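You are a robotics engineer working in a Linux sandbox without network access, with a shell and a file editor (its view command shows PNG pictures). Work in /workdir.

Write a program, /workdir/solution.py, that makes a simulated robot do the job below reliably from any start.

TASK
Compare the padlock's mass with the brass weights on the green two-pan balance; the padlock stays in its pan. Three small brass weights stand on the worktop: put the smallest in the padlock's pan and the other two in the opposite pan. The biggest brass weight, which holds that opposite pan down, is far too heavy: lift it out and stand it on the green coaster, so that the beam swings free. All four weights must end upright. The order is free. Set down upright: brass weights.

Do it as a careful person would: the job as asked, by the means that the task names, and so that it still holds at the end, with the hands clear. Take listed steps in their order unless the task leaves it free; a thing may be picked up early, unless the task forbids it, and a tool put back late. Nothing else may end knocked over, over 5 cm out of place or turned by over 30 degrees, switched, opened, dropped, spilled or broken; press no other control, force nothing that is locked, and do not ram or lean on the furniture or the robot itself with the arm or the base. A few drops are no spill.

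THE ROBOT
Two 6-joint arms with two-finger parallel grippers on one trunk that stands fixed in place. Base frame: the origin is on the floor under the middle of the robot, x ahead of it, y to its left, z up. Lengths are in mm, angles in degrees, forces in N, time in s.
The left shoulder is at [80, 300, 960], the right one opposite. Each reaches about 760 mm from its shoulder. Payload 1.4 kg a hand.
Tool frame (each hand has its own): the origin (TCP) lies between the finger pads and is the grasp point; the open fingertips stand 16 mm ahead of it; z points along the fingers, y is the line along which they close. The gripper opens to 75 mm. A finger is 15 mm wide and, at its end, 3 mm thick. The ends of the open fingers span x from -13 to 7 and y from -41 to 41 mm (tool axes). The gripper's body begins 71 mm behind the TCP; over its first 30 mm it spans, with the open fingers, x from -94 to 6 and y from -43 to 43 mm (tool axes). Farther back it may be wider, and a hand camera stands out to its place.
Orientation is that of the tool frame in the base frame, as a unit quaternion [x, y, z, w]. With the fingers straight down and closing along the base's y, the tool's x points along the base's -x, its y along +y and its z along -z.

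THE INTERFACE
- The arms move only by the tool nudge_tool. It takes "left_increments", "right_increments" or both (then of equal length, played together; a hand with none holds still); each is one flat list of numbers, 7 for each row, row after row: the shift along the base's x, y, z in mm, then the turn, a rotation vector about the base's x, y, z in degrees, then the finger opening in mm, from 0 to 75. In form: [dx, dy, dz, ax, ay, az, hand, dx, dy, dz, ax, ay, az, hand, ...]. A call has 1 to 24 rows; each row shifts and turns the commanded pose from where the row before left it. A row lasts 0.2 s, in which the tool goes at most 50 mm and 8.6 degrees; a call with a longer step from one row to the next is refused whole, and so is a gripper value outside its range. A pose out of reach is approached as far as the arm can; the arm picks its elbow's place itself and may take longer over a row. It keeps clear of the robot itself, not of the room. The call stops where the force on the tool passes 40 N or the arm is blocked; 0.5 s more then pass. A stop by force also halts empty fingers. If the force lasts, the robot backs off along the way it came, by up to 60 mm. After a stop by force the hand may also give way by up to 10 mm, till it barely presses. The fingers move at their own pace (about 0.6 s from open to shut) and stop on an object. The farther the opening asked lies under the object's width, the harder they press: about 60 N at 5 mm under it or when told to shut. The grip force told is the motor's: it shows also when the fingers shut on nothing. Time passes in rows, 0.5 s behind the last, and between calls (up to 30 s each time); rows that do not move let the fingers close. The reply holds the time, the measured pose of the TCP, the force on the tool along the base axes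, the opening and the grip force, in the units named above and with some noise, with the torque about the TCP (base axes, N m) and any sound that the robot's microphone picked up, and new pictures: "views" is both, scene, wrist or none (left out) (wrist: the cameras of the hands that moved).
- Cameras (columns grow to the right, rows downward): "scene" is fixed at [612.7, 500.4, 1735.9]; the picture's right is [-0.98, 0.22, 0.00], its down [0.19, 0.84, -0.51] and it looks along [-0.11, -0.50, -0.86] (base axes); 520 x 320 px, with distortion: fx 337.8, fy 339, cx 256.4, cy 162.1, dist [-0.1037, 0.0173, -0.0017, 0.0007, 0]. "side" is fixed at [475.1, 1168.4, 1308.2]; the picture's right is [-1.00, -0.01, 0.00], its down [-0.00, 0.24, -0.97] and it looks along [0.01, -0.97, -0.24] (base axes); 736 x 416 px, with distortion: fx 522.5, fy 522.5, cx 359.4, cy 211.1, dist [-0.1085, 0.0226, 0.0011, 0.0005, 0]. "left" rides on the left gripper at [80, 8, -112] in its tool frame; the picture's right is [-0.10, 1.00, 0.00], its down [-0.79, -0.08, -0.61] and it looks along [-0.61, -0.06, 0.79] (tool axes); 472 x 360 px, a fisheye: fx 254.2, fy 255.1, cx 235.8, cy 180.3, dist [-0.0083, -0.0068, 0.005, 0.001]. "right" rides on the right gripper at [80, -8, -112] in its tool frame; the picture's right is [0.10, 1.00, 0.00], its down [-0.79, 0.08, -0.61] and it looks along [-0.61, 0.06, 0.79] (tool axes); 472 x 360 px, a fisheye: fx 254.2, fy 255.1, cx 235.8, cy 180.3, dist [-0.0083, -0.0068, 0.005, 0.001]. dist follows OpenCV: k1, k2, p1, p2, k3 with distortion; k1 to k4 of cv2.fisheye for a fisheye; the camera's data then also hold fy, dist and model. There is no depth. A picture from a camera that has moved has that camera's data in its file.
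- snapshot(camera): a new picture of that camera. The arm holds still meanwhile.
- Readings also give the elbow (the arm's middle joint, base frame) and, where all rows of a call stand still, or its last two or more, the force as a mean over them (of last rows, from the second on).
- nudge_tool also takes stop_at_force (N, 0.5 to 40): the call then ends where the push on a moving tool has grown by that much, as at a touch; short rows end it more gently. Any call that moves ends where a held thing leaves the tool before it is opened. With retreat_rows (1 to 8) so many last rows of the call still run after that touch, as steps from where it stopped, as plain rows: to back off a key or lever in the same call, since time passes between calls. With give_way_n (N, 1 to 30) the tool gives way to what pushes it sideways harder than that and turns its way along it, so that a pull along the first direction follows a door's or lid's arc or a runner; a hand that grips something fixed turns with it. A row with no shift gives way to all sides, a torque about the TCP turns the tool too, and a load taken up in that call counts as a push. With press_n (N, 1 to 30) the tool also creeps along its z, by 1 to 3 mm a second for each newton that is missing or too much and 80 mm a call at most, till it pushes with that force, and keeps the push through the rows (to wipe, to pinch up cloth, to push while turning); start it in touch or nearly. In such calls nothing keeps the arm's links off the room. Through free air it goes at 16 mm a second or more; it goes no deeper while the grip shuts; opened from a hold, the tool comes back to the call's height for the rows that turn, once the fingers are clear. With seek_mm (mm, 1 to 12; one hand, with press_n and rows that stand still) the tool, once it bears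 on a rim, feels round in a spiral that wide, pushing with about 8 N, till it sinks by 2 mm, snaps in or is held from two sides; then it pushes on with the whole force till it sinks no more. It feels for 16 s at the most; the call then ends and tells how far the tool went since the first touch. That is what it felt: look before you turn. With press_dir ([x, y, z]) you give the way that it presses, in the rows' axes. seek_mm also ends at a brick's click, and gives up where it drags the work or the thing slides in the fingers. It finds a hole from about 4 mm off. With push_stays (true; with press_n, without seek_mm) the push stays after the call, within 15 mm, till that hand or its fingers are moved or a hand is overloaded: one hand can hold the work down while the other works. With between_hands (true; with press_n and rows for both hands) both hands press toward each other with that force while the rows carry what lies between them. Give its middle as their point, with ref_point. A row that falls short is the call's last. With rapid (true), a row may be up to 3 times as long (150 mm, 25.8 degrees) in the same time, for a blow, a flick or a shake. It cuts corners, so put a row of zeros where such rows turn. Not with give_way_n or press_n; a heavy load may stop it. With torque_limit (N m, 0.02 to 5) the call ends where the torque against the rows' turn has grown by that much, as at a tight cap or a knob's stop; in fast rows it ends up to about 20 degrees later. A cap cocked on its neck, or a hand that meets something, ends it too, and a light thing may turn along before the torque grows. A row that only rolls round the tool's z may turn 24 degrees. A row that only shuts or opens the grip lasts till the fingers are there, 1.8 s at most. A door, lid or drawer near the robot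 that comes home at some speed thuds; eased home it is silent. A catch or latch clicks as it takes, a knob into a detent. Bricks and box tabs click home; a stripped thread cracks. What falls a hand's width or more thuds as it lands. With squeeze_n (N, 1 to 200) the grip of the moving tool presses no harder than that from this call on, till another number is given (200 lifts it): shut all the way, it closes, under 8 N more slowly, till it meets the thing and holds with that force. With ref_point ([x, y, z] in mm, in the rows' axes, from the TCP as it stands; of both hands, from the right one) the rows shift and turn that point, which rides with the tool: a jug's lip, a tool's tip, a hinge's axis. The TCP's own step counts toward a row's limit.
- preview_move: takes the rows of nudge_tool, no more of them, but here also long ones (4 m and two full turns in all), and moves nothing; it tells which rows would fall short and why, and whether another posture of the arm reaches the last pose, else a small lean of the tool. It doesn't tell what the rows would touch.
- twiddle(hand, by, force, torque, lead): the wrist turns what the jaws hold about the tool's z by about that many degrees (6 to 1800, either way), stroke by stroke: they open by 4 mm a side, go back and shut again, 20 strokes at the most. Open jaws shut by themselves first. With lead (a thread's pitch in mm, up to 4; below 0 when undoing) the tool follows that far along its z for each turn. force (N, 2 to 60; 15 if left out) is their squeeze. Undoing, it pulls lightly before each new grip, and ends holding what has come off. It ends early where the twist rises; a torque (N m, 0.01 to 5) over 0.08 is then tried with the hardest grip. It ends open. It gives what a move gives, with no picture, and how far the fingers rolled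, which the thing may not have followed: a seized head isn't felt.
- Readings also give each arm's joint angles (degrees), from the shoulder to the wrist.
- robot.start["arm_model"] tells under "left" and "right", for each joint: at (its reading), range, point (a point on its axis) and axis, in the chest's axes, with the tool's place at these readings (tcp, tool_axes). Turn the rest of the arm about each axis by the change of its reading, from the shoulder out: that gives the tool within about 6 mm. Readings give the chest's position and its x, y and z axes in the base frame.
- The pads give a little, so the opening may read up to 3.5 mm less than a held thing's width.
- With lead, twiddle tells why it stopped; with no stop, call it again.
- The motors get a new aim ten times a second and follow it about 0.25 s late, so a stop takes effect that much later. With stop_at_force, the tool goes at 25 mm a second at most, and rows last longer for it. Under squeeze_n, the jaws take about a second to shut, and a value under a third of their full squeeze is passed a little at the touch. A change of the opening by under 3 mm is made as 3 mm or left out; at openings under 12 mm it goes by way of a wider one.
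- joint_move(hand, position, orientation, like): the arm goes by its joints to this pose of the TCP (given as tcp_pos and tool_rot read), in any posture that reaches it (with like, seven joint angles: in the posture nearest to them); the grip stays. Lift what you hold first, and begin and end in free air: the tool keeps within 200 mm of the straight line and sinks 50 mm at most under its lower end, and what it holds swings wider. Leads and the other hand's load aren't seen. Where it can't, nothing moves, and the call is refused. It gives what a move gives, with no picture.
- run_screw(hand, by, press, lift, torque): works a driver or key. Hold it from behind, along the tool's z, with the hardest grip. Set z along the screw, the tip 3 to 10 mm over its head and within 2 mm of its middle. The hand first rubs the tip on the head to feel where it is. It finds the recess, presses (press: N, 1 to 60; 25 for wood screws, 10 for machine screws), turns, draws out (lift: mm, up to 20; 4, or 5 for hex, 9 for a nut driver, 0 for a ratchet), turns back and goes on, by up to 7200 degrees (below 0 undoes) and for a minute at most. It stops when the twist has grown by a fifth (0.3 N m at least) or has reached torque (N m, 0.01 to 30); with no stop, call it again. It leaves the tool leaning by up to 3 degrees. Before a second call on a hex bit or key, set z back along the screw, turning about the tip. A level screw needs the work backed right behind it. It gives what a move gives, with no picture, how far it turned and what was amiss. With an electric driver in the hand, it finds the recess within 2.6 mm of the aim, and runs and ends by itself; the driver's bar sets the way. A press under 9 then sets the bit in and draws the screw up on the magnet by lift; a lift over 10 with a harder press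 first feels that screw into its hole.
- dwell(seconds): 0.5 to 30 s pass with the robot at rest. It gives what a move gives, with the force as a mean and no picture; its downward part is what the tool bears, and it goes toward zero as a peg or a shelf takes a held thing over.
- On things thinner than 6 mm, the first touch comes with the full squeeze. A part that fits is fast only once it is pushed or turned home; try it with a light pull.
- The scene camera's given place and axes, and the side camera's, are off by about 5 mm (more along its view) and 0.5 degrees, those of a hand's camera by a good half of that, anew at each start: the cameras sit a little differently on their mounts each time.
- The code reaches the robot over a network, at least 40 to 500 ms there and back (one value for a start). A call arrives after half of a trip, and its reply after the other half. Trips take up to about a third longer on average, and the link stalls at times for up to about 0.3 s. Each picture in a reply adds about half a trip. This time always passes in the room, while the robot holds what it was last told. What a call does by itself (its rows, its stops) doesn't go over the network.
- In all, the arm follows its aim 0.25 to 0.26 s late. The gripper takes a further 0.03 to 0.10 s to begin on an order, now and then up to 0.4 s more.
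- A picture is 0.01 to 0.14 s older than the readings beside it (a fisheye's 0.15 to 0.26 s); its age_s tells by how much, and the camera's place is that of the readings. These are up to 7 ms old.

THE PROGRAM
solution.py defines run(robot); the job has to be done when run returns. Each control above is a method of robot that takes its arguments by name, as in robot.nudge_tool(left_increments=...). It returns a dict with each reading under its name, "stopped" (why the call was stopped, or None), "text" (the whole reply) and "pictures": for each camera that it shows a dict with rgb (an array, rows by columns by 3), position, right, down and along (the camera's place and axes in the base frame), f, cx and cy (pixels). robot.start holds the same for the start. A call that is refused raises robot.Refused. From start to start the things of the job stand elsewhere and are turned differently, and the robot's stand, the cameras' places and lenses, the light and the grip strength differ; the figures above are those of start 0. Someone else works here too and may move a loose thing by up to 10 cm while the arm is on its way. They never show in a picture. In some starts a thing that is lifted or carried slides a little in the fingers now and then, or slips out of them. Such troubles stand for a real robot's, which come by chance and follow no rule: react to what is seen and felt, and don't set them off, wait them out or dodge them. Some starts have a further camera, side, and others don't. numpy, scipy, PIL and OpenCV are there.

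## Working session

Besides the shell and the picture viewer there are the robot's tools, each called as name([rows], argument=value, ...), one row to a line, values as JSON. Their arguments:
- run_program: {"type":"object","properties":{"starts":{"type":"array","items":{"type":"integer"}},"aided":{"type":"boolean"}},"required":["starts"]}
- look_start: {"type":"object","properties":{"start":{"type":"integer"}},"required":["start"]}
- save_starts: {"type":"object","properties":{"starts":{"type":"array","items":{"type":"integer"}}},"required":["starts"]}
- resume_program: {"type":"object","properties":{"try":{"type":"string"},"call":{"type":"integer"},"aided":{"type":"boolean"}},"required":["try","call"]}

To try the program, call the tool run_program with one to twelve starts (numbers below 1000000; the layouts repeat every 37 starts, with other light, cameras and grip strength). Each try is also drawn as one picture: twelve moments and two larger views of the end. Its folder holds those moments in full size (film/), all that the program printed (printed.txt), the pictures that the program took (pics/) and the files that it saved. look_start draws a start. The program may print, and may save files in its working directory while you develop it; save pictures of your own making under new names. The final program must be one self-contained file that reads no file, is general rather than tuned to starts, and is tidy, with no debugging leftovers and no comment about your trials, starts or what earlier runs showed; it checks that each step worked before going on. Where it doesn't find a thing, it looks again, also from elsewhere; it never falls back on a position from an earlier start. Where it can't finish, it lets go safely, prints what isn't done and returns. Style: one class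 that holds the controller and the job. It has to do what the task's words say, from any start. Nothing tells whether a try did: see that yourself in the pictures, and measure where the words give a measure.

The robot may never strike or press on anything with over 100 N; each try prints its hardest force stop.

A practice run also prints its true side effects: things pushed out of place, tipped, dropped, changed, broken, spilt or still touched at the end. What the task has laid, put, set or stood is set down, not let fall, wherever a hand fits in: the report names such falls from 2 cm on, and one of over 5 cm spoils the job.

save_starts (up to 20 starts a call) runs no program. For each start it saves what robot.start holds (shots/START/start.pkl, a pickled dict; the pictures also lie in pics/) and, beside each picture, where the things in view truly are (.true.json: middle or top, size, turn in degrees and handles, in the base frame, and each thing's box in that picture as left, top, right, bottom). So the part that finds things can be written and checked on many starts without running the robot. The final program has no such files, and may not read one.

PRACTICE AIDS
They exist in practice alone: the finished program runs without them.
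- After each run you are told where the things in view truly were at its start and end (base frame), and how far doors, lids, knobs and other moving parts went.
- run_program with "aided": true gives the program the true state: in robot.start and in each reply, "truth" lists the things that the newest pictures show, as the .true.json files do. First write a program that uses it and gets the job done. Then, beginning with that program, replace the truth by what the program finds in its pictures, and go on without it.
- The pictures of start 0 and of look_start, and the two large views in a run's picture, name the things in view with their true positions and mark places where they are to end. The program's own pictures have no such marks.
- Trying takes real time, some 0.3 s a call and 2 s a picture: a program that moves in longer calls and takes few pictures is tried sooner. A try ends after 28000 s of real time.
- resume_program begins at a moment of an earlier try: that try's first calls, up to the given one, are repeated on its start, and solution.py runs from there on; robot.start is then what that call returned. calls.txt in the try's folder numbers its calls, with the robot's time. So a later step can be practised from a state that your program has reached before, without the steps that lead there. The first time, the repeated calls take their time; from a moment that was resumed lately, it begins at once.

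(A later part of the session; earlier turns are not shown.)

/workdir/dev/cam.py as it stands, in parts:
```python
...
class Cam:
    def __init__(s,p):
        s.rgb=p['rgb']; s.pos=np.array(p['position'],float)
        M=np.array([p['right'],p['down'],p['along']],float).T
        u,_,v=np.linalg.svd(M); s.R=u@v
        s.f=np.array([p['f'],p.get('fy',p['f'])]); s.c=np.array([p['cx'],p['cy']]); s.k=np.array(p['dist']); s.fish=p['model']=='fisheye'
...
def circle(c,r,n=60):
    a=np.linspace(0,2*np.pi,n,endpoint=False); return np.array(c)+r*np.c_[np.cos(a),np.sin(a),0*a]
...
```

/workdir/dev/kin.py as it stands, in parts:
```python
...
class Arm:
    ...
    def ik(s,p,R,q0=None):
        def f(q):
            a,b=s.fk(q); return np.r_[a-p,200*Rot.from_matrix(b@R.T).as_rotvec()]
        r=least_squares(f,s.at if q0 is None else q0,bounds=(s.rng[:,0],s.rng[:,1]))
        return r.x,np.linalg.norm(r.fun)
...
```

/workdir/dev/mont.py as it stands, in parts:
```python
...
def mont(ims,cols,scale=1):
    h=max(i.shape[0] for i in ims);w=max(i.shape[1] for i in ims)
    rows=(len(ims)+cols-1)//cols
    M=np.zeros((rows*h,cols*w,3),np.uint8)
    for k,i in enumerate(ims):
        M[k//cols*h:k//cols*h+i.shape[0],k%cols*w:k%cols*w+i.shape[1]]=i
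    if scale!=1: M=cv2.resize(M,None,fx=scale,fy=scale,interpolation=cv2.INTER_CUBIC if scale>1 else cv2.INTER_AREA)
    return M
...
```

View /workdir/dev/m.png

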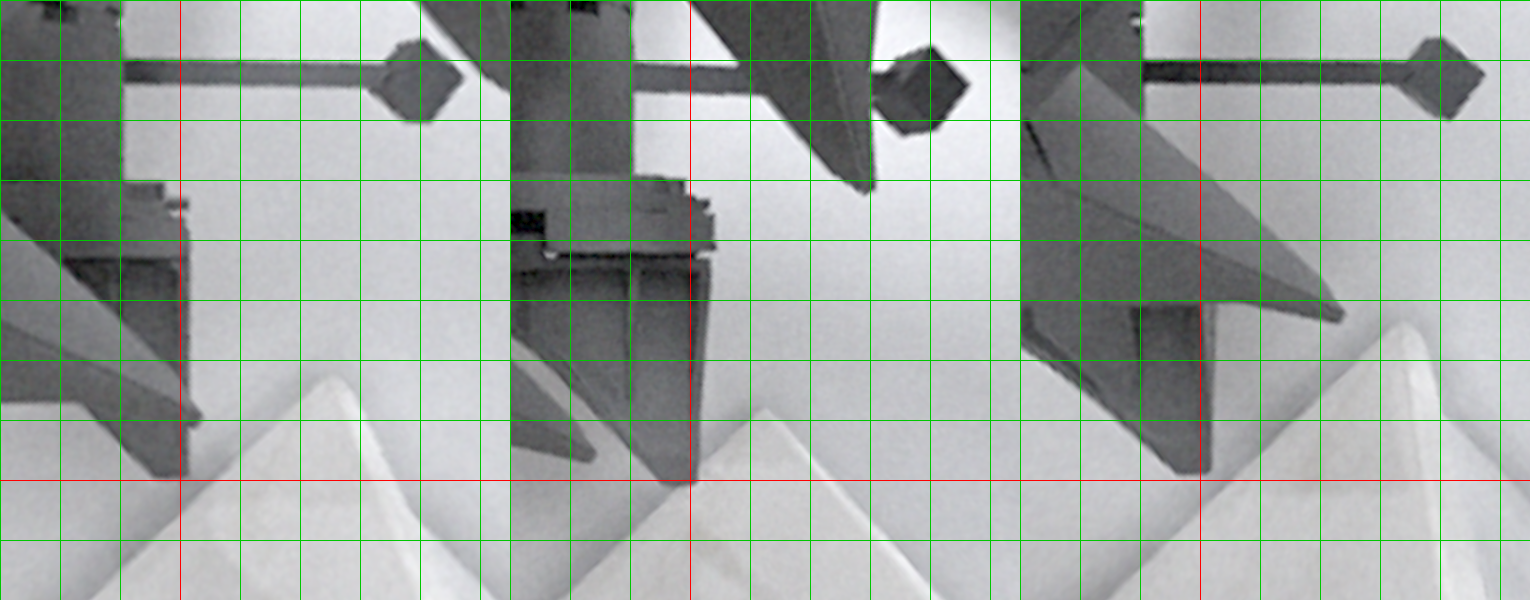

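```bash
cd /workdir; cat > dev/fr.py <<'E'
import sys,pickle,glob;sys.path.insert(0,'dev')
from kin import *
np.set_printoptions(precision=2,suppress=True,linewidth=150)
L=pickle.load(open(glob.glob('runs/004*')[0]+'/log.pkl','rb'))
st=L[0][1];A=Arm(st,'right');qp=None
for tag,r,c in L[1:]:
    if c[0]!='right':continue
    qc,_=A.ik(c[1],c[2]); q=np.array(r['right_joint angles'])[A.idx]
    q2,_=A.ik(np.array(r['right_tcp_pos']),Rot.from_quat(r['right_tool_rot']).as_matrix())
    print(tag,np.sign(np.round(qc-qp,2)).astype(int) if qp is not None else '',q2-qc,q-q2);qp=qc
E
python3 dev/fr.py
```

```text
zero  [-0.02  0.   -0.   -0.   -0.   -0.02] [-0.06  0.03 -0.06 -0.07 -0.04  0.07]
 [ 1 -1 -1  1 -1  1] [-0.06  0.7   0.21  0.03  0.1  -0.19] [-0.03  0.07  0.03 -0.13 -0.09 -0.01]
 [ 0 -1 -1 -1  0  0] [-0.01  0.49  0.07  0.26  0.11 -0.04] [-0.08  0.02 -0.05 -0.07 -0.1  -0.06]
 [ 1  1 -1 -1  1  1] [-0.11 -0.4   0.28  0.5  -0.48 -0.36] [ 0.03  0.09  0.04 -0.03  0.1   0.1 ]
 [-1  1 -1 -1 -1 -1] [ 0.19 -0.56  0.25  0.43  0.52  0.42] [-0.07  0.03 -0.   -0.04 -0.02 -0.02]
s2 [ 0  1  1 -1  0  0] [ 0.27 -0.39 -0.28  0.69  0.55  0.37] [ 0.04 -0.06  0.12 -0.07 -0.05  0.02]
s2 [ 0  1  1 -1  0  0] [ 0.14 -0.51 -0.47  0.64  0.58  0.47] [-0.03  0.03 -0.1   0.03 -0.07 -0.07]
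s2 [ 0  1  1 -1  0  0] [ 0.17 -0.48 -0.71  0.58  0.46  0.4 ] [ 0.05 -0.04  0.03  0.02  0.05 -0.  ]
s2 [ 0  1  1 -1  0  0] [ 0.18 -0.53 -0.87  0.79  0.47  0.41] [ 0.03  0.07 -0.   -0.05  0.04 -0.01]
s2 [ 0  1  1 -1  0  0] [ 0.16 -0.57 -0.81  0.77  0.45  0.4 ] [-0.04  0.07  0.04 -0.09  0.05  0.  ]
s2 [ 0  1  1 -1  0  0] [ 0.16 -0.58 -0.75  0.72  0.45  0.4 ] [-0.04  0.03 -0.   -0.01  0.05  0.  ]
s2 [ 0  1  1 -1  0  0] [ 0.14 -0.67 -0.65  0.7   0.44  0.38] [-0.03  0.07 -0.09  0.04  0.06  0.01]
s2 [ 0  1  1 -1  0  0] [ 0.14 -0.74 -0.55  0.57  0.45  0.38] [-0.03  0.09 -0.17  0.1   0.05  0.02]
s2 [ 0 -1 -1  1  0  0] [ 0.14 -0.63 -0.31  0.33  0.44  0.38] [-0.03  0.03 -0.03 -0.09  0.06  0.01]
s2 [ 0 -1 -1  1  0  0] [ 0.14 -0.58  0.05 -0.08  0.44  0.38] [-0.03  0.03 -0.01 -0.11  0.06  0.01]
s2 [ 0 -1 -1  1  0  0] [ 0.13 -0.6   0.52 -0.42  0.42  0.38] [-0.01  0.09 -0.09  0.1   0.09  0.02]
s2 [ 0 -1 -1  1  0  0] [ 0.15 -0.47  0.29 -0.18  0.43  0.41] [ 0.07  0.01  0.13 -0.18  0.08 -0.01]
s2 [ 0 -1 -1  1  0  0] [ 0.1  -0.44  0.24 -0.16  0.4   0.38] [ 0.01  0.02  0.08 -0.13  0.11  0.02]
s2 [ 0 -1 -1  1  0  0] [ 0.15 -0.43  0.23 -0.15  0.58  0.47] [-0.04  0.04 -0.   -0.09 -0.18 -0.08]
s2 [ 0 -1 -1  1  0  0] [ 0.13 -0.36  0.15 -0.14  0.57  0.46] [-0.02  0.01  0.08 -0.13 -0.16 -0.06]
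s2 [ 0 -1 -1  1  0  0] [ 0.15 -0.33  0.34 -0.35  0.54  0.37] [-0.04  0.01  0.01  0.03 -0.03  0.03]
s0 [ 1 -1  1 -1  1  1] [ 0.06  0.09 -0.35 -0.09  0.37  0.35] [ 0.    0.05  0.02 -0.    0.1   0.01]
s0 [ 1 -1  1 -1  1  1] [ 0.1   0.5  -0.51  0.03  0.47  0.36] [-0.08  0.1  -0.1   0.09 -0.04 -0.03]
s0 [ 1 -1  1 -1  1  1] [ 0.01  0.96 -0.83  0.39  0.38  0.33] [ 0.05 -0.01  0.06 -0.07  0.02 -0.04]
s0 [ 1 -1  1 -1  1  1] [ 0.03  1.12 -0.82  0.44  0.32  0.25] [-0.01 -0.01 -0.01  0.08  0.04  0.01]
s0 [ 1 -1  1 -1  1  1] [ 0.09  1.05 -0.8   0.54  0.37  0.31] [-0.03  0.02  0.02 -0.02 -0.04 -0.08]
s0 [ 1 -1  1 -1  1  1] [ 0.02  0.93 -0.54  0.5   0.31  0.26] [-0.01  0.09 -0.09  0.01 -0.02 -0.07]
s0 [ 1 -1  1 -1  1  1] [-0.06  0.98 -0.75  0.66  0.26  0.2 ] [ 0.02  0.09 -0.02 -0.05  0.   -0.06]
s0 [ 1 -1  1 -1  1  1] [-0.05  0.97 -0.67  0.48  0.27  0.21] [-0.04  0.04 -0.03  0.11 -0.05 -0.09]
s0 [-1  1 -1  1 -1 -1] [ 0.01  0.62 -0.16  0.44  0.26  0.14] [-0.05  0.05 -0.   -0.03 -0.    0.  ]
s0 [-1  1 -1  1 -1 -1] [0.03 0.16 0.44 0.19 0.33 0.26] [-0.02  0.06 -0.07  0.03 -0.04 -0.08]
s0 [-1  1 -1  1 -1 -1] [ 0.05 -0.32  0.57 -0.08  0.39  0.23] [ 0.02  0.09 -0.05  0.1  -0.06 -0.01]
s0 [-1  1 -1  1 -1 -1] [ 0.04 -0.59  0.36 -0.12  0.31  0.23] [-0.02  0.01  0.01 -0.06  0.06  0.03]
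s0 [-1  1 -1  1 -1 -1] [ 0.18 -0.42  0.17 -0.09  0.41  0.33] [-0.01 -0.02  0.16 -0.19 -0.01 -0.03]
s0 [-1  1 -1  1 -1 -1] [ 0.13 -0.49  0.4  -0.25  0.52  0.35] [-0.02 -0.01  0.09 -0.13 -0.19 -0.02]
s0 [-1  1 -1  1 -1 -1] [ 0.11 -0.45  0.28 -0.33  0.41  0.37] [ 0.05  0.1  -0.12  0.13 -0.04 -0.  ]
s0 [-1  1 -1  1 -1 -1] [ 0.17 -0.53  0.37 -0.35  0.45  0.41] [ 0.04  0.01  0.07 -0.07 -0.05 -0.01]
s1 [-1 -1  1 -1 -1 -1] [ 0.31 -0.46  0.29 -0.34  0.55  0.51] [-0.04  0.03 -0.08 -0.04 -0.06 -0.03]
s1 [-1 -1  1 -1 -1 -1] [ 0.35 -0.38  0.15 -0.28  0.58  0.54] [-0.03  0.03 -0.06 -0.06 -0.11 -0.08]
s1 [-1 -1  1 -1 -1 -1] [ 0.33 -0.29  0.04 -0.26  0.56  0.53] [-0.05  0.03 -0.08 -0.04 -0.01 -0.09]
s1 [-1 -1  1 -1 -1 -1] [ 0.32 -0.2  -0.13 -0.18  0.55  0.52] [ 0.01  0.02  0.08 -0.08 -0.03 -0.  ]
s1 [-1 -1  1 -1 -1 -1] [ 0.29 -0.14 -0.19 -0.17  0.53  0.5 ] [ 0.    0.04 -0.07 -0.05 -0.02 -0.  ]
s1 [-1 -1  1 -1 -1 -1] [ 0.27  0.02 -0.43 -0.09  0.47  0.38] [-0.02 -0.05  0.06 -0.1   0.02 -0.  ]
s1 [-1 -1  1 -1 -1 -1] [ 0.26  0.08 -0.59  0.    0.46  0.38] [ 0.04 -0.04  0.11 -0.07  0.01  0.08]
s1 [-1 -1  1 -1 -1 -1] [ 0.33  0.08 -0.5  -0.09  0.51  0.43] [0.03 0.04 0.01 0.06 0.04 0.02]
s1 [ 1  1 -1  1  1  1] [ 0.14  0.01 -0.37 -0.14  0.37  0.29] [ 0.07  0.04 -0.12  0.08 -0.   -0.03]
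s1 [ 1  1 -1  1  1  1] [ 0.06 -0.06 -0.26 -0.19  0.27  0.13] [-0.01  0.03 -0.02  0.09  0.02  0.05]
s1 [ 1  1 -1  1  1  1] [-0.08 -0.11 -0.24 -0.04  0.17  0.04] [-0.03  0.01 -0.03 -0.08 -0.06 -0.04]
s1 [ 1  1 -1  1  1  1] [-0.11 -0.2  -0.09 -0.11 -0.05 -0.16] [-0.05  0.01  0.04 -0.05 -0.03 -0.02]
s1 [ 1  1 -1  1  1  1] [-0.16 -0.33  0.06 -0.11 -0.12 -0.29] [ 0.04  0.06 -0.09  0.02 -0.03  0.03]
s1 [ 1  1 -1  1  1  1] [-0.17 -0.35  0.2  -0.24 -0.13 -0.3 ] [-0.01  0.   -0.12  0.11 -0.01 -0.04]
s1 [ 1  1 -1  1  1  1] [-0.16 -0.35  0.08  0.04 -0.12 -0.28] [-0.07  0.02  0.14 -0.21  0.01 -0.04]
s1 [ 1  1 -1  1  1  1] [-0.19 -0.41  0.17  0.01 -0.15 -0.31] [ 0.   -0.01  0.18 -0.22 -0.05 -0.09]
hold [0 0 0 0 0 0] [-0.18 -0.5   0.36 -0.24 -0.18 -0.42] [-0.    0.08 -0.11  0.12 -0.01  0.02]
dwell [0 0 0 0 0 0] [-0.14 -0.44  0.22 -0.16 -0.15 -0.39] [-0.05  0.02  0.02  0.05 -0.05 -0.01]
```

```bash
cd /workdir
cat > dev/vis.py <<'E'
import numpy as np,cv2
from types import SimpleNamespace as NS
from scipy.spatial.transform import Rotation as Rot
from scipy.optimize import least_squares
def Rv(v): return Rot.from_rotvec(v).as_matrix()
def unit(v): return v/np.linalg.norm(v,axis=-1,keepdims=True)
def lathe(*rings,n=48):
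    a=np.linspace(0,2*np.pi,n,endpoint=False)
    return np.vstack([np.c_[r*np.cos(a),r*np.sin(a),np.full(n,h)] for r,h in rings])
def view(p):
    u,_,vt=np.linalg.svd(np.array([p['right'],p['down'],p['along']],float).T)
    rgb=p['rgb'].astype(np.float32)
    s=cv2.GaussianBlur(rgb,(0,0),1.5).reshape(-1,3)
    s=s[(s[:,1]>np.percentile(s[:,1],45))&(s.max(1)<245)]
    rgb=rgb/np.median(s/s[:,1:2],axis=0)*(130/np.median(s[:,1]))
    r,g,b=cv2.GaussianBlur(rgb,(0,0),.6).transpose(2,0,1)
    sat=(r-b)/(r+b+25)
    hue=(g-b)/np.maximum(r-b,1)
    brass=np.clip((sat-.15)/.2,0,1)*np.clip((hue-.2)/.15,0,1)*np.clip((1.3-hue)/.2,0,1)
    return NS(rgb=rgb.astype(np.float32),brass=brass.astype(np.float32),pos=np.array(p['position'],float),R=u@vt,f=np.array([p['f'],p['fy']]),c=np.array([p['cx'],p['cy']]),k=np.array(p['dist']),fish=p['model']=='fisheye')
def project(v,P):
    Q=(np.atleast_2d(P)-v.pos)@v.R;k=v.k
    if v.fish:
        r=np.hypot(Q[:,0],Q[:,1])+1e-9; t=np.arctan2(r,Q[:,2]); t2=t*t
        d=t*(1+t2*(k[0]+t2*(k[1]+t2*(k[2]+t2*k[3]))))
        return Q[:,:2]*(d/r)[:,None]*v.f+v.c
    x,y=Q[:,0]/Q[:,2],Q[:,1]/Q[:,2]; r2=x*x+y*y; g=1+r2*(k[0]+r2*(k[1]+r2*k[4]))
    return np.c_[x*g+2*k[2]*x*y+k[3]*(r2+2*x*x),y*g+k[2]*(r2+2*y*y)+2*k[3]*x*y]*v.f+v.c
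def sample(img,uv):
    sh=uv.shape[:-1];uv=uv.reshape(sh[0],-1,2).astype(np.float32)
    return cv2.remap(img,uv[...,0],uv[...,1],cv2.INTER_LINEAR,borderMode=cv2.BORDER_REPLICATE).reshape(sh+img.shape[2:])
def outline(v,pieces,step=1.5):
    """returns index pairs+fraction so that the outline can follow the pieces' vertices"""
    V=np.vstack(pieces);d=unit(V.mean(0)-v.pos);a=unit(np.cross(d,v.R[:,1]));b=np.cross(d,a)
    Q=(V-v.pos)@np.array([a,b,d]).T;F=(Q[:,:2]/Q[:,2:]*v.f[0]).astype(np.float32)
    hulls=[];o=0
    for p in pieces: hulls.append(o+cv2.convexHull(F[o:o+len(p)],returnPoints=False).ravel());o+=len(p)
    I=[];J=[];T=[]
    for k,h in enumerate(hulls):
        nx=np.roll(h,-1);L=np.linalg.norm(F[nx]-F[h],axis=1);S=np.r_[0,np.cumsum(L)]
        s=np.arange(step/2,S[-1],step);e=np.searchsorted(S,s)-1;t=(s-S[e])/L[e]
        q=F[h[e]]+(F[nx[e]]-F[h[e]])*t[:,None];keep=np.ones(len(q),bool)
        for m,g in enumerate(hulls):
            if m!=k:
                E=F[np.roll(g,-1)]-F[g];N=unit(np.c_[E[:,1],-E[:,0]]+1e-9)
                keep&=(q@N.T-(F[g]*N).sum(1)).max(1)>1.
        I+=list(h[e][keep]);J+=list(nx[e][keep]);T+=list(t[keep])
    return np.array(I),np.array(J),np.array(T)[:,None]
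def trace(v,V,o):
    I,J,T=o;P=V[I]+(V[J]-V[I])*T;uv=project(v,P)
    t=unit(project(v,P+unit(V[J]-V[I])*.1)-uv)
    return uv,np.c_[t[:,1],-t[:,0]]
def edges(v,uv,n,reach,inside):
    s=np.arange(-reach-2,reach+2.01,.25)
    G=uv[:,None]+n[:,None]*s[:,None];t=np.c_[-n[:,1],n[:,0]][:,None]
    C=(sample(v.rgb,G)+sample(v.rgb,G+.8*t)+sample(v.rgb,G-.8*t))/3
    B=sample(inside,G)
    C=cv2.GaussianBlur(C,(9,1),2)
    g=np.linalg.norm(C[:,5:-11]-C[:,11:-5],axis=2)
    gate=np.clip(B[:,1:-15]-B[:,15:-1],0,1)
    s=s[8:-8]
    peak=np.zeros_like(g,bool);peak[:,1:-1]=(g[:,1:-1]>=g[:,:-2])&(g[:,1:-1]>g[:,2:])
    sc=np.minimum(g,60)**.5*gate*peak*np.exp(-.5*(s/(1.5*reach))**2)
    k=np.clip(sc.argmax(1),1,len(s)-2);i=np.arange(len(k))
    a,b,c=g[i,k-1],g[i,k],g[i,k+1]
    off=s[k]+.25*np.clip(.5*(a-c)/np.minimum(a-2*b+c,-1e-6),-1,1)
    w=np.clip((gate[i,k]-.15)/.4,0,1)*np.clip(b/25,0,1)*peak[i,k]
    H,W=inside.shape
    w*=(uv[:,0]>3)&(uv[:,0]<W-4)&(uv[:,1]>3)&(uv[:,1]<H-4)
    return off,w
def fit(v,model,x0,sig,inside,reaches=(5,3,2,1.5),prior=None):
    x=np.array(x0,float);prior=x.copy() if prior is None else prior;sig=np.array(sig,float)
    for reach in reaches:
        pieces=model(x);o=outline(v,pieces);uv,n=trace(v,np.vstack(pieces),o)
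        off,w=edges(v,uv,n,reach,inside)
        Jm=np.array([((trace(v,np.vstack(model(x+d)),o)[0]-uv)*n).sum(1) for d in np.diag(sig*1e-3)]).T*1e3
        y=np.zeros(len(x))
        for it in range(8):
            r=off-Jm@y;c=max(.4,reach*.7**it/2)
            ww=w/(1+(r/c)**2)**2/1.0
            Hm=Jm.T@(Jm*ww[:,None])+np.eye(len(x))
            y=np.linalg.solve(Hm,Jm.T@(ww*off)-(x-prior)/sig)
        x=x+y*sig
    r=off-Jm@y
    return NS(x=x,good=(w*(abs(r)<.8)).mean(),sd=np.sqrt(np.diag(np.linalg.inv(Hm)))*sig,uv=uv,n=n,off=off,w=w,r=r,J=Jm/sig)
def shift_search(v,pieces,inside,rad):
    uv,n=trace(v,np.vstack(pieces),outline(v,pieces,2.))
    g=np.arange(-rad,rad+1);D=np.stack(np.meshgrid(g,g),-1).reshape(-1,2)
    sc=np.clip(sample(inside,(uv-1.5*n)[:,None]+D)-sample(inside,(uv+1.5*n)[:,None]+D),0,1).mean(0)
    return D[sc.argmax()],sc.max()
def draw(im,f,S):
    for uv,n,o,w,r in zip(f.uv,f.n,f.off,f.w,f.r):
        p=((uv+n*(o-r)+.5)*S-.5);cv2.circle(im,tuple(np.round(p).astype(int)),1,(0,255,0) if w>.3 and abs(r)<.8 else (0,0,255),-1)
E
cat > dev/t1.py <<'E'
import sys,pickle,glob;sys.path.insert(0,'dev')
from vis import *;from mont import mont
np.set_printoptions(precision=3,suppress=True,linewidth=170)
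L=pickle.load(open(glob.glob('runs/003*')[0]+'/log.pkl','rb'))
def wm(d,s): 
    hb,rn,hn,rk,hk,rt,ht=np.array(s)*d
    return [lathe((d/2,0),(d/2,hb)),lathe((rn,hb-1),(rn,hn+.5)),lathe((rn,hn),(rk,hk),(rt,ht))]
S0=[.76,.16,.92,.28,1.03,.2,1.155]
ims=[]
def place(P,x): R=Rv([x[3],x[4],0]);return [p@R.T+x[:3] for p in P]
def start(v,P,x0):
    D,sc=shift_search(v,place(P,x0),v.brass,16)
    x0=x0.copy();dist=np.linalg.norm(x0[:3]-v.pos);x0[:3]+=v.R[:,:2]@(D/v.f)*dist;return x0
for tag,r,c in L:
    if tag in('b','w40','c','d','g','f'):
        v=view(r['pictures']['right']);S=5
        name='500' if tag in 'gf' else '100';d=45 if name=='500' else 26.3
        t=[t for t in r['truth'] if t['name'].startswith(name)][0]
        x0=np.r_[t['centre'][:2],t['foot_top_z'][0],0,0]
        x1=start(v,wm(d,S0),x0)
        f=fit(v,lambda x:place(wm(d,x[5:]),x),np.r_[x1,S0],[10,10,10,.1,.03]+[.05]*6+[.001],v.brass,reaches=(4,3,2,2,1.5))
        print(tag,f.x[:5]-x0,f.x[5:],f.good,f.sd[:5])
        im=cv2.resize(np.clip(v.rgb[:,:,::-1],0,255).astype(np.uint8),None,fx=S,fy=S,interpolation=cv2.INTER_CUBIC);draw(im,f,S)
        cx,cy=(f.uv.mean(0)*S).astype(int);ims.append(im[cy-250:cy+250,cx-250:cx+250][::-1,::-1])
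cv2.imwrite('dev/m.png',mont(ims,3))
E
python3 dev/t1.py
```

```text
b [ 3.348  2.328 -6.012  0.044 -0.   ] [0.755 0.166 0.913 0.296 1.022 0.225 1.155] 0.73701847 [1.515 0.368 0.633 0.015 0.026]
w40 [ 3.723  2.852 -5.878  0.042  0.   ] [0.754 0.17  0.907 0.296 1.02  0.228 1.155] 0.73695594 [1.514 0.363 0.569 0.015 0.025]
c [ 4.079  3.517 -6.201  0.041  0.009] [0.76  0.165 0.919 0.298 1.025 0.227 1.155] 0.7905867 [1.183 0.298 0.293 0.012 0.021]
d [ 4.218  3.371 -6.276  0.039  0.013] [0.76  0.168 0.921 0.302 1.032 0.217 1.155] 0.77254516 [1.007 0.265 0.234 0.011 0.02 ]
f [-5.92   2.451 -4.894  0.054  0.007] [0.689 0.165 0.939 0.281 1.028 0.223 1.155] 0.3209612 [2.064 1.062 0.318 0.017 0.026]
g [ 1.5    5.001 -3.401  0.058  0.018] [0.754 0.174 0.905 0.291 1.007 0.218 1.155] 0.5460768 [0.939 0.519 0.3   0.01  0.019]
```

View /workdir/dev/m.png

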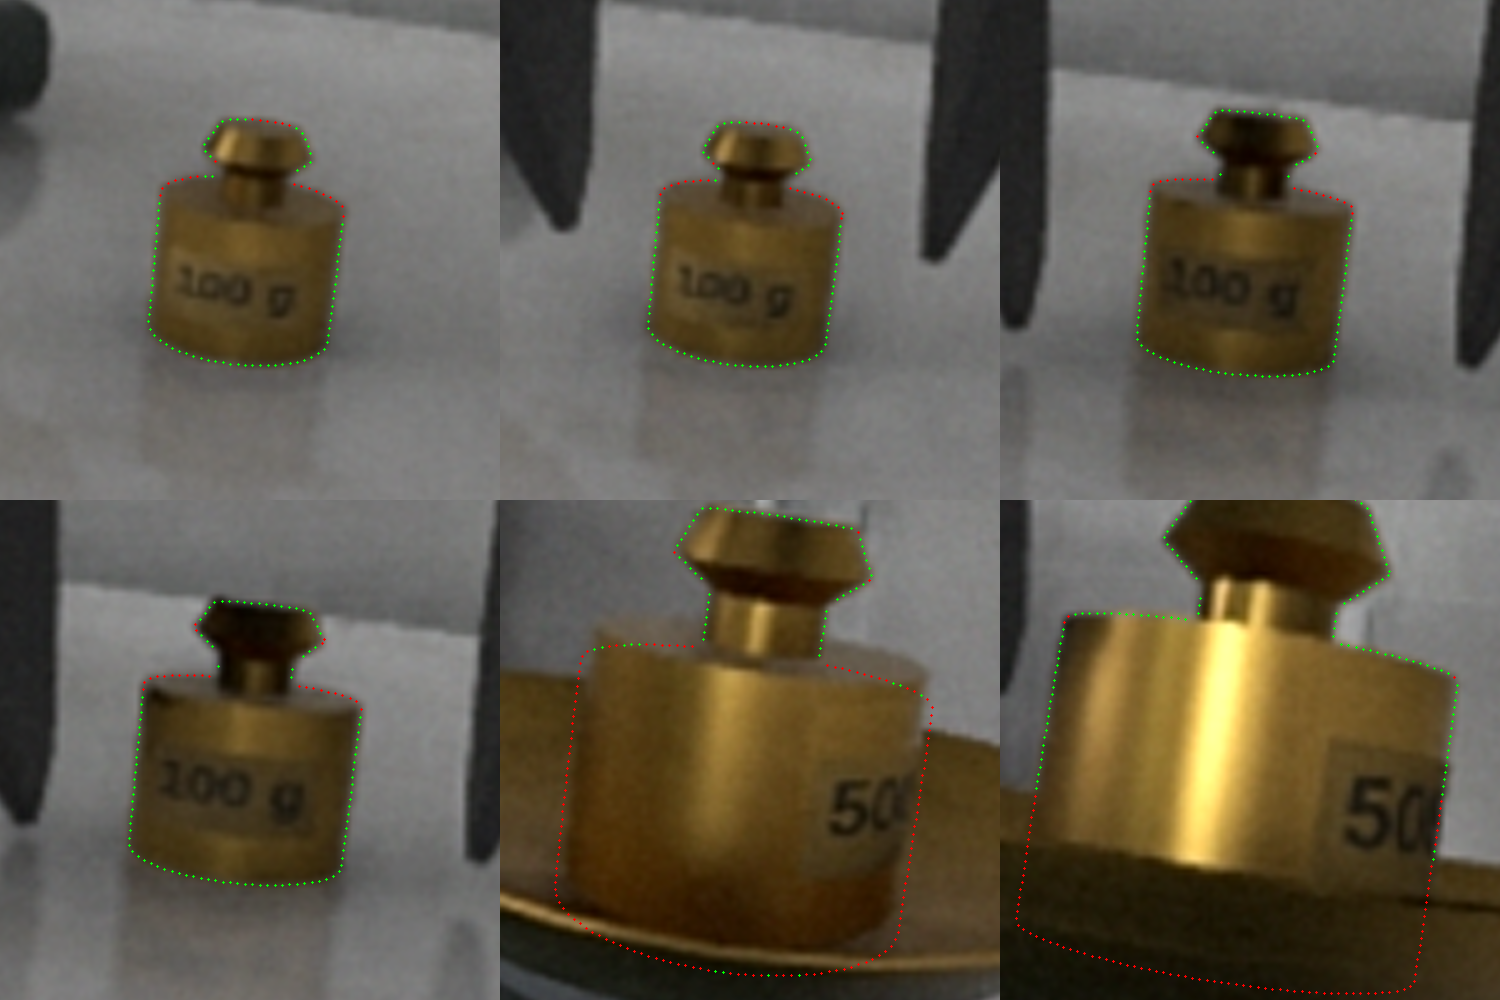

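```bash
cd /workdir
cat > dev/ctl.py <<'E'
import numpy as np, pickle, cv2
from scipy.spatial.transform import Rotation as Rot
HANDS=('left','right')
JOINTS=[0,1,3,4,5,6]
PLAY=np.radians([.2,.62,.45,.36,.32,.32])
def Rv(v): return cv2.Rodrigues(np.asarray(v,float))[0]
def rotvec(R): return Rot.from_matrix(R).as_rotvec()
def tool_R(tilt,az):
    t,a=np.radians([tilt,az])
    return Rv([0,0,a])@Rv([0,-t,0])@np.diag([-1.,1,-1])
class C:
    def __init__(s,robot):
        s.r=robot;s.last=robot.start;s.log=[('start',robot.start)]
        s.lag={h:np.zeros(6) for h in HANDS};s.w={h:75 for h in HANDS}
    def fk(s,h,q):
        m=s.r.start['arm_model'][h];R=np.eye(3);t=np.array(s.r.start['chest position']);P=[];A=[]
        for j,a in zip(JOINTS,q):
            p=np.array(m['point'][j]);ax=np.array(m['axis'][j])
            P.append(R@p+t);A.append(R@ax)
            r=Rv(ax*(a-np.radians(m['at'][j])));t=t+R@(p-r@p);R=R@r
        tcp=R@m['tcp']+t;A=np.array(A)
        return tcp,R@np.array(m['tool_axes']).T,np.c_[np.cross(A,tcp-np.array(P)),200*A].T
    def ik(s,h,p,R,q):
        for _ in range(30):
            a,b,J=s.fk(h,q);e=np.r_[p-a,200*rotvec(R@b.T)]
            if np.linalg.norm(e)<.02: return q
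            d=np.linalg.solve(J.T@J+4*np.eye(6),J.T@e);q=q+d*min(1,.4/abs(d).max())
        raise RuntimeError('ik')
    def pose(s,h): return np.array(s.last[h+'_tcp_pos']),Rot.from_quat(s.last[h+'_tool_rot']).as_matrix()
    def q(s,h): return s.ik(h,*s.pose(h),np.radians(s.last[h+'_joint angles'])[JOINTS])
    def step(s,h,p,R,speed):
        p0,R0=s.pose(h);rv=rotvec(R@R0.T);q0=q=s.q(h);lag=lag0=s.lag[h]
        n=int(np.clip(np.ceil(1.5*max(np.linalg.norm(p-p0)/speed,np.degrees(np.linalg.norm(rv))/6)),1,22))
        a,b,_=s.fk(h,q+lag);rows=[]
        for f in (1-np.cos(np.pi*np.arange(1,n+1)/n))/2:
            q1=s.ik(h,p0+f*(p-p0),Rv(f*rv)@R0,q);lag=np.clip(lag+4*(q1-q),-PLAY,PLAY);q=q1
            a1,b1,_=s.fk(h,q+lag);rows+=[*(a1-a),*np.degrees(rotvec(b1@b.T)),s.w[h]];a,b=a1,b1
        rows+=[0,0,0,0,0,0,s.w[h]]*2
        s.last=s.r.nudge_tool(**{h+'_increments':[float(v) for v in rows]})
        got=s.q(h)
        moved=(abs(got-q0)>np.radians(.15))&((got-q0)*lag>0)
        s.lag[h]=np.where(moved,np.sign(lag)*np.maximum(abs(lag),abs(np.clip(lag+q-got,-PLAY,PLAY))),np.clip(lag+q-got,-PLAY,PLAY))
        return np.degrees(q-q0),np.degrees(got-q)
    def go(s,h,p,R,w=None,speed=25,tol=.8,tag=''):
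        if w is not None:s.w[h]=w
        p=np.array(p,float);out=[]
        for i in range(6):
            d,e=s.step(h,p,R,speed);a,b=s.pose(h);err=np.linalg.norm(a-p);out.append(str((a-p).round(1)))
            s.log.append(('step',dict(d=d,e=e,i=i,h=h)))
            if err<tol:break
        print(tag,h,' '.join(out),np.degrees(rotvec(b@R.T)).round(1),s.last['stopped'])
    def snap(s,c,tag):
        r=s.r.snapshot(camera=c);s.log.append((tag,{**s.last,**r}))
    def truth(s,name):
        for l in s.log[::-1]:
            for t in l[1].get('truth',[]):
                if t['name'].startswith(name) and 'size' in t: return np.array(t.get('centre',t.get('top')))
    def az(s,h,p): return np.degrees(np.arctan2(p[1]-(300 if h=='left' else -300),p[0]-60))
    def save(s): pickle.dump(s.log,open('log.pkl','wb'))
E
cat > dev/e3.py <<'E'
def run(robot):
    b=C(robot)
    def U(az): return np.array([np.cos(np.radians(az)),np.sin(np.radians(az)),0])
    try:
        for h,sg in(('left',1),('right',-1)):
            b.go(h,[400,300*sg,975],tool_R(15,0),tol=20)
            b.go(h,[465,180*sg,1070],tool_R(30,-10*sg),tol=5);b.snap(h,'top')
            b.go(h,[480,160*sg,1110],tool_R(50,-15*sg),tol=5);b.snap(h,'bal')
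        b.snap('scene','scene')
        for h,sg,name in(('left',1,'20 g'),('right',-1,'50 g')):
            b.go(h,[400,280*sg,1050],tool_R(35,0),tol=20)
        for h,sg,name in(('left',1,'20 g'),('right',-1,'50 g')):
            p=b.truth(h+' balance pan');az=b.az(h,p)
            b.go(h,p-110*U(az)+[0,0,90],tool_R(56,az),w=40);b.snap(h,'pan1')
            b.go(h,p-70*U(az)+[0,0,50],tool_R(60,az));b.snap(h,'pan2')
            if h=='left':
                b.go(h,p-30*U(az)+[0,0,45],tool_R(60,az));b.snap(h,'pan3')
            else:
                b.go(h,p-70*U(az)+[0,0,42],tool_R(68,az));b.snap(h,'pan3')
            b.go(h,p-150*U(az)+[0,0,60],tool_R(50,az),tol=10)
            p=b.truth(name);az=b.az(h,p)
            try:
                b.go(h,p-40*U(az)+[0,0,90],tool_R(48,az));b.snap(h,'w1')
                p=b.truth(name)
                b.go(h,p-25*U(az)+[0,0,50],tool_R(48,az));b.snap(h,'w2')
                b.go(h,p-10*U(az)+[0,0,40],tool_R(48,az));b.snap(h,'w3')
                b.go(h,p-40*U(az)+[0,0,90],tool_R(48,az),tol=10)
            except RuntimeError: print('no ik')
            b.go(h,[400,280*sg,1050],tool_R(35,0),tol=20)
    finally: b.save()
E
cat dev/ctl.py dev/e3.py > solution.py
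```

```text
(no output)
```

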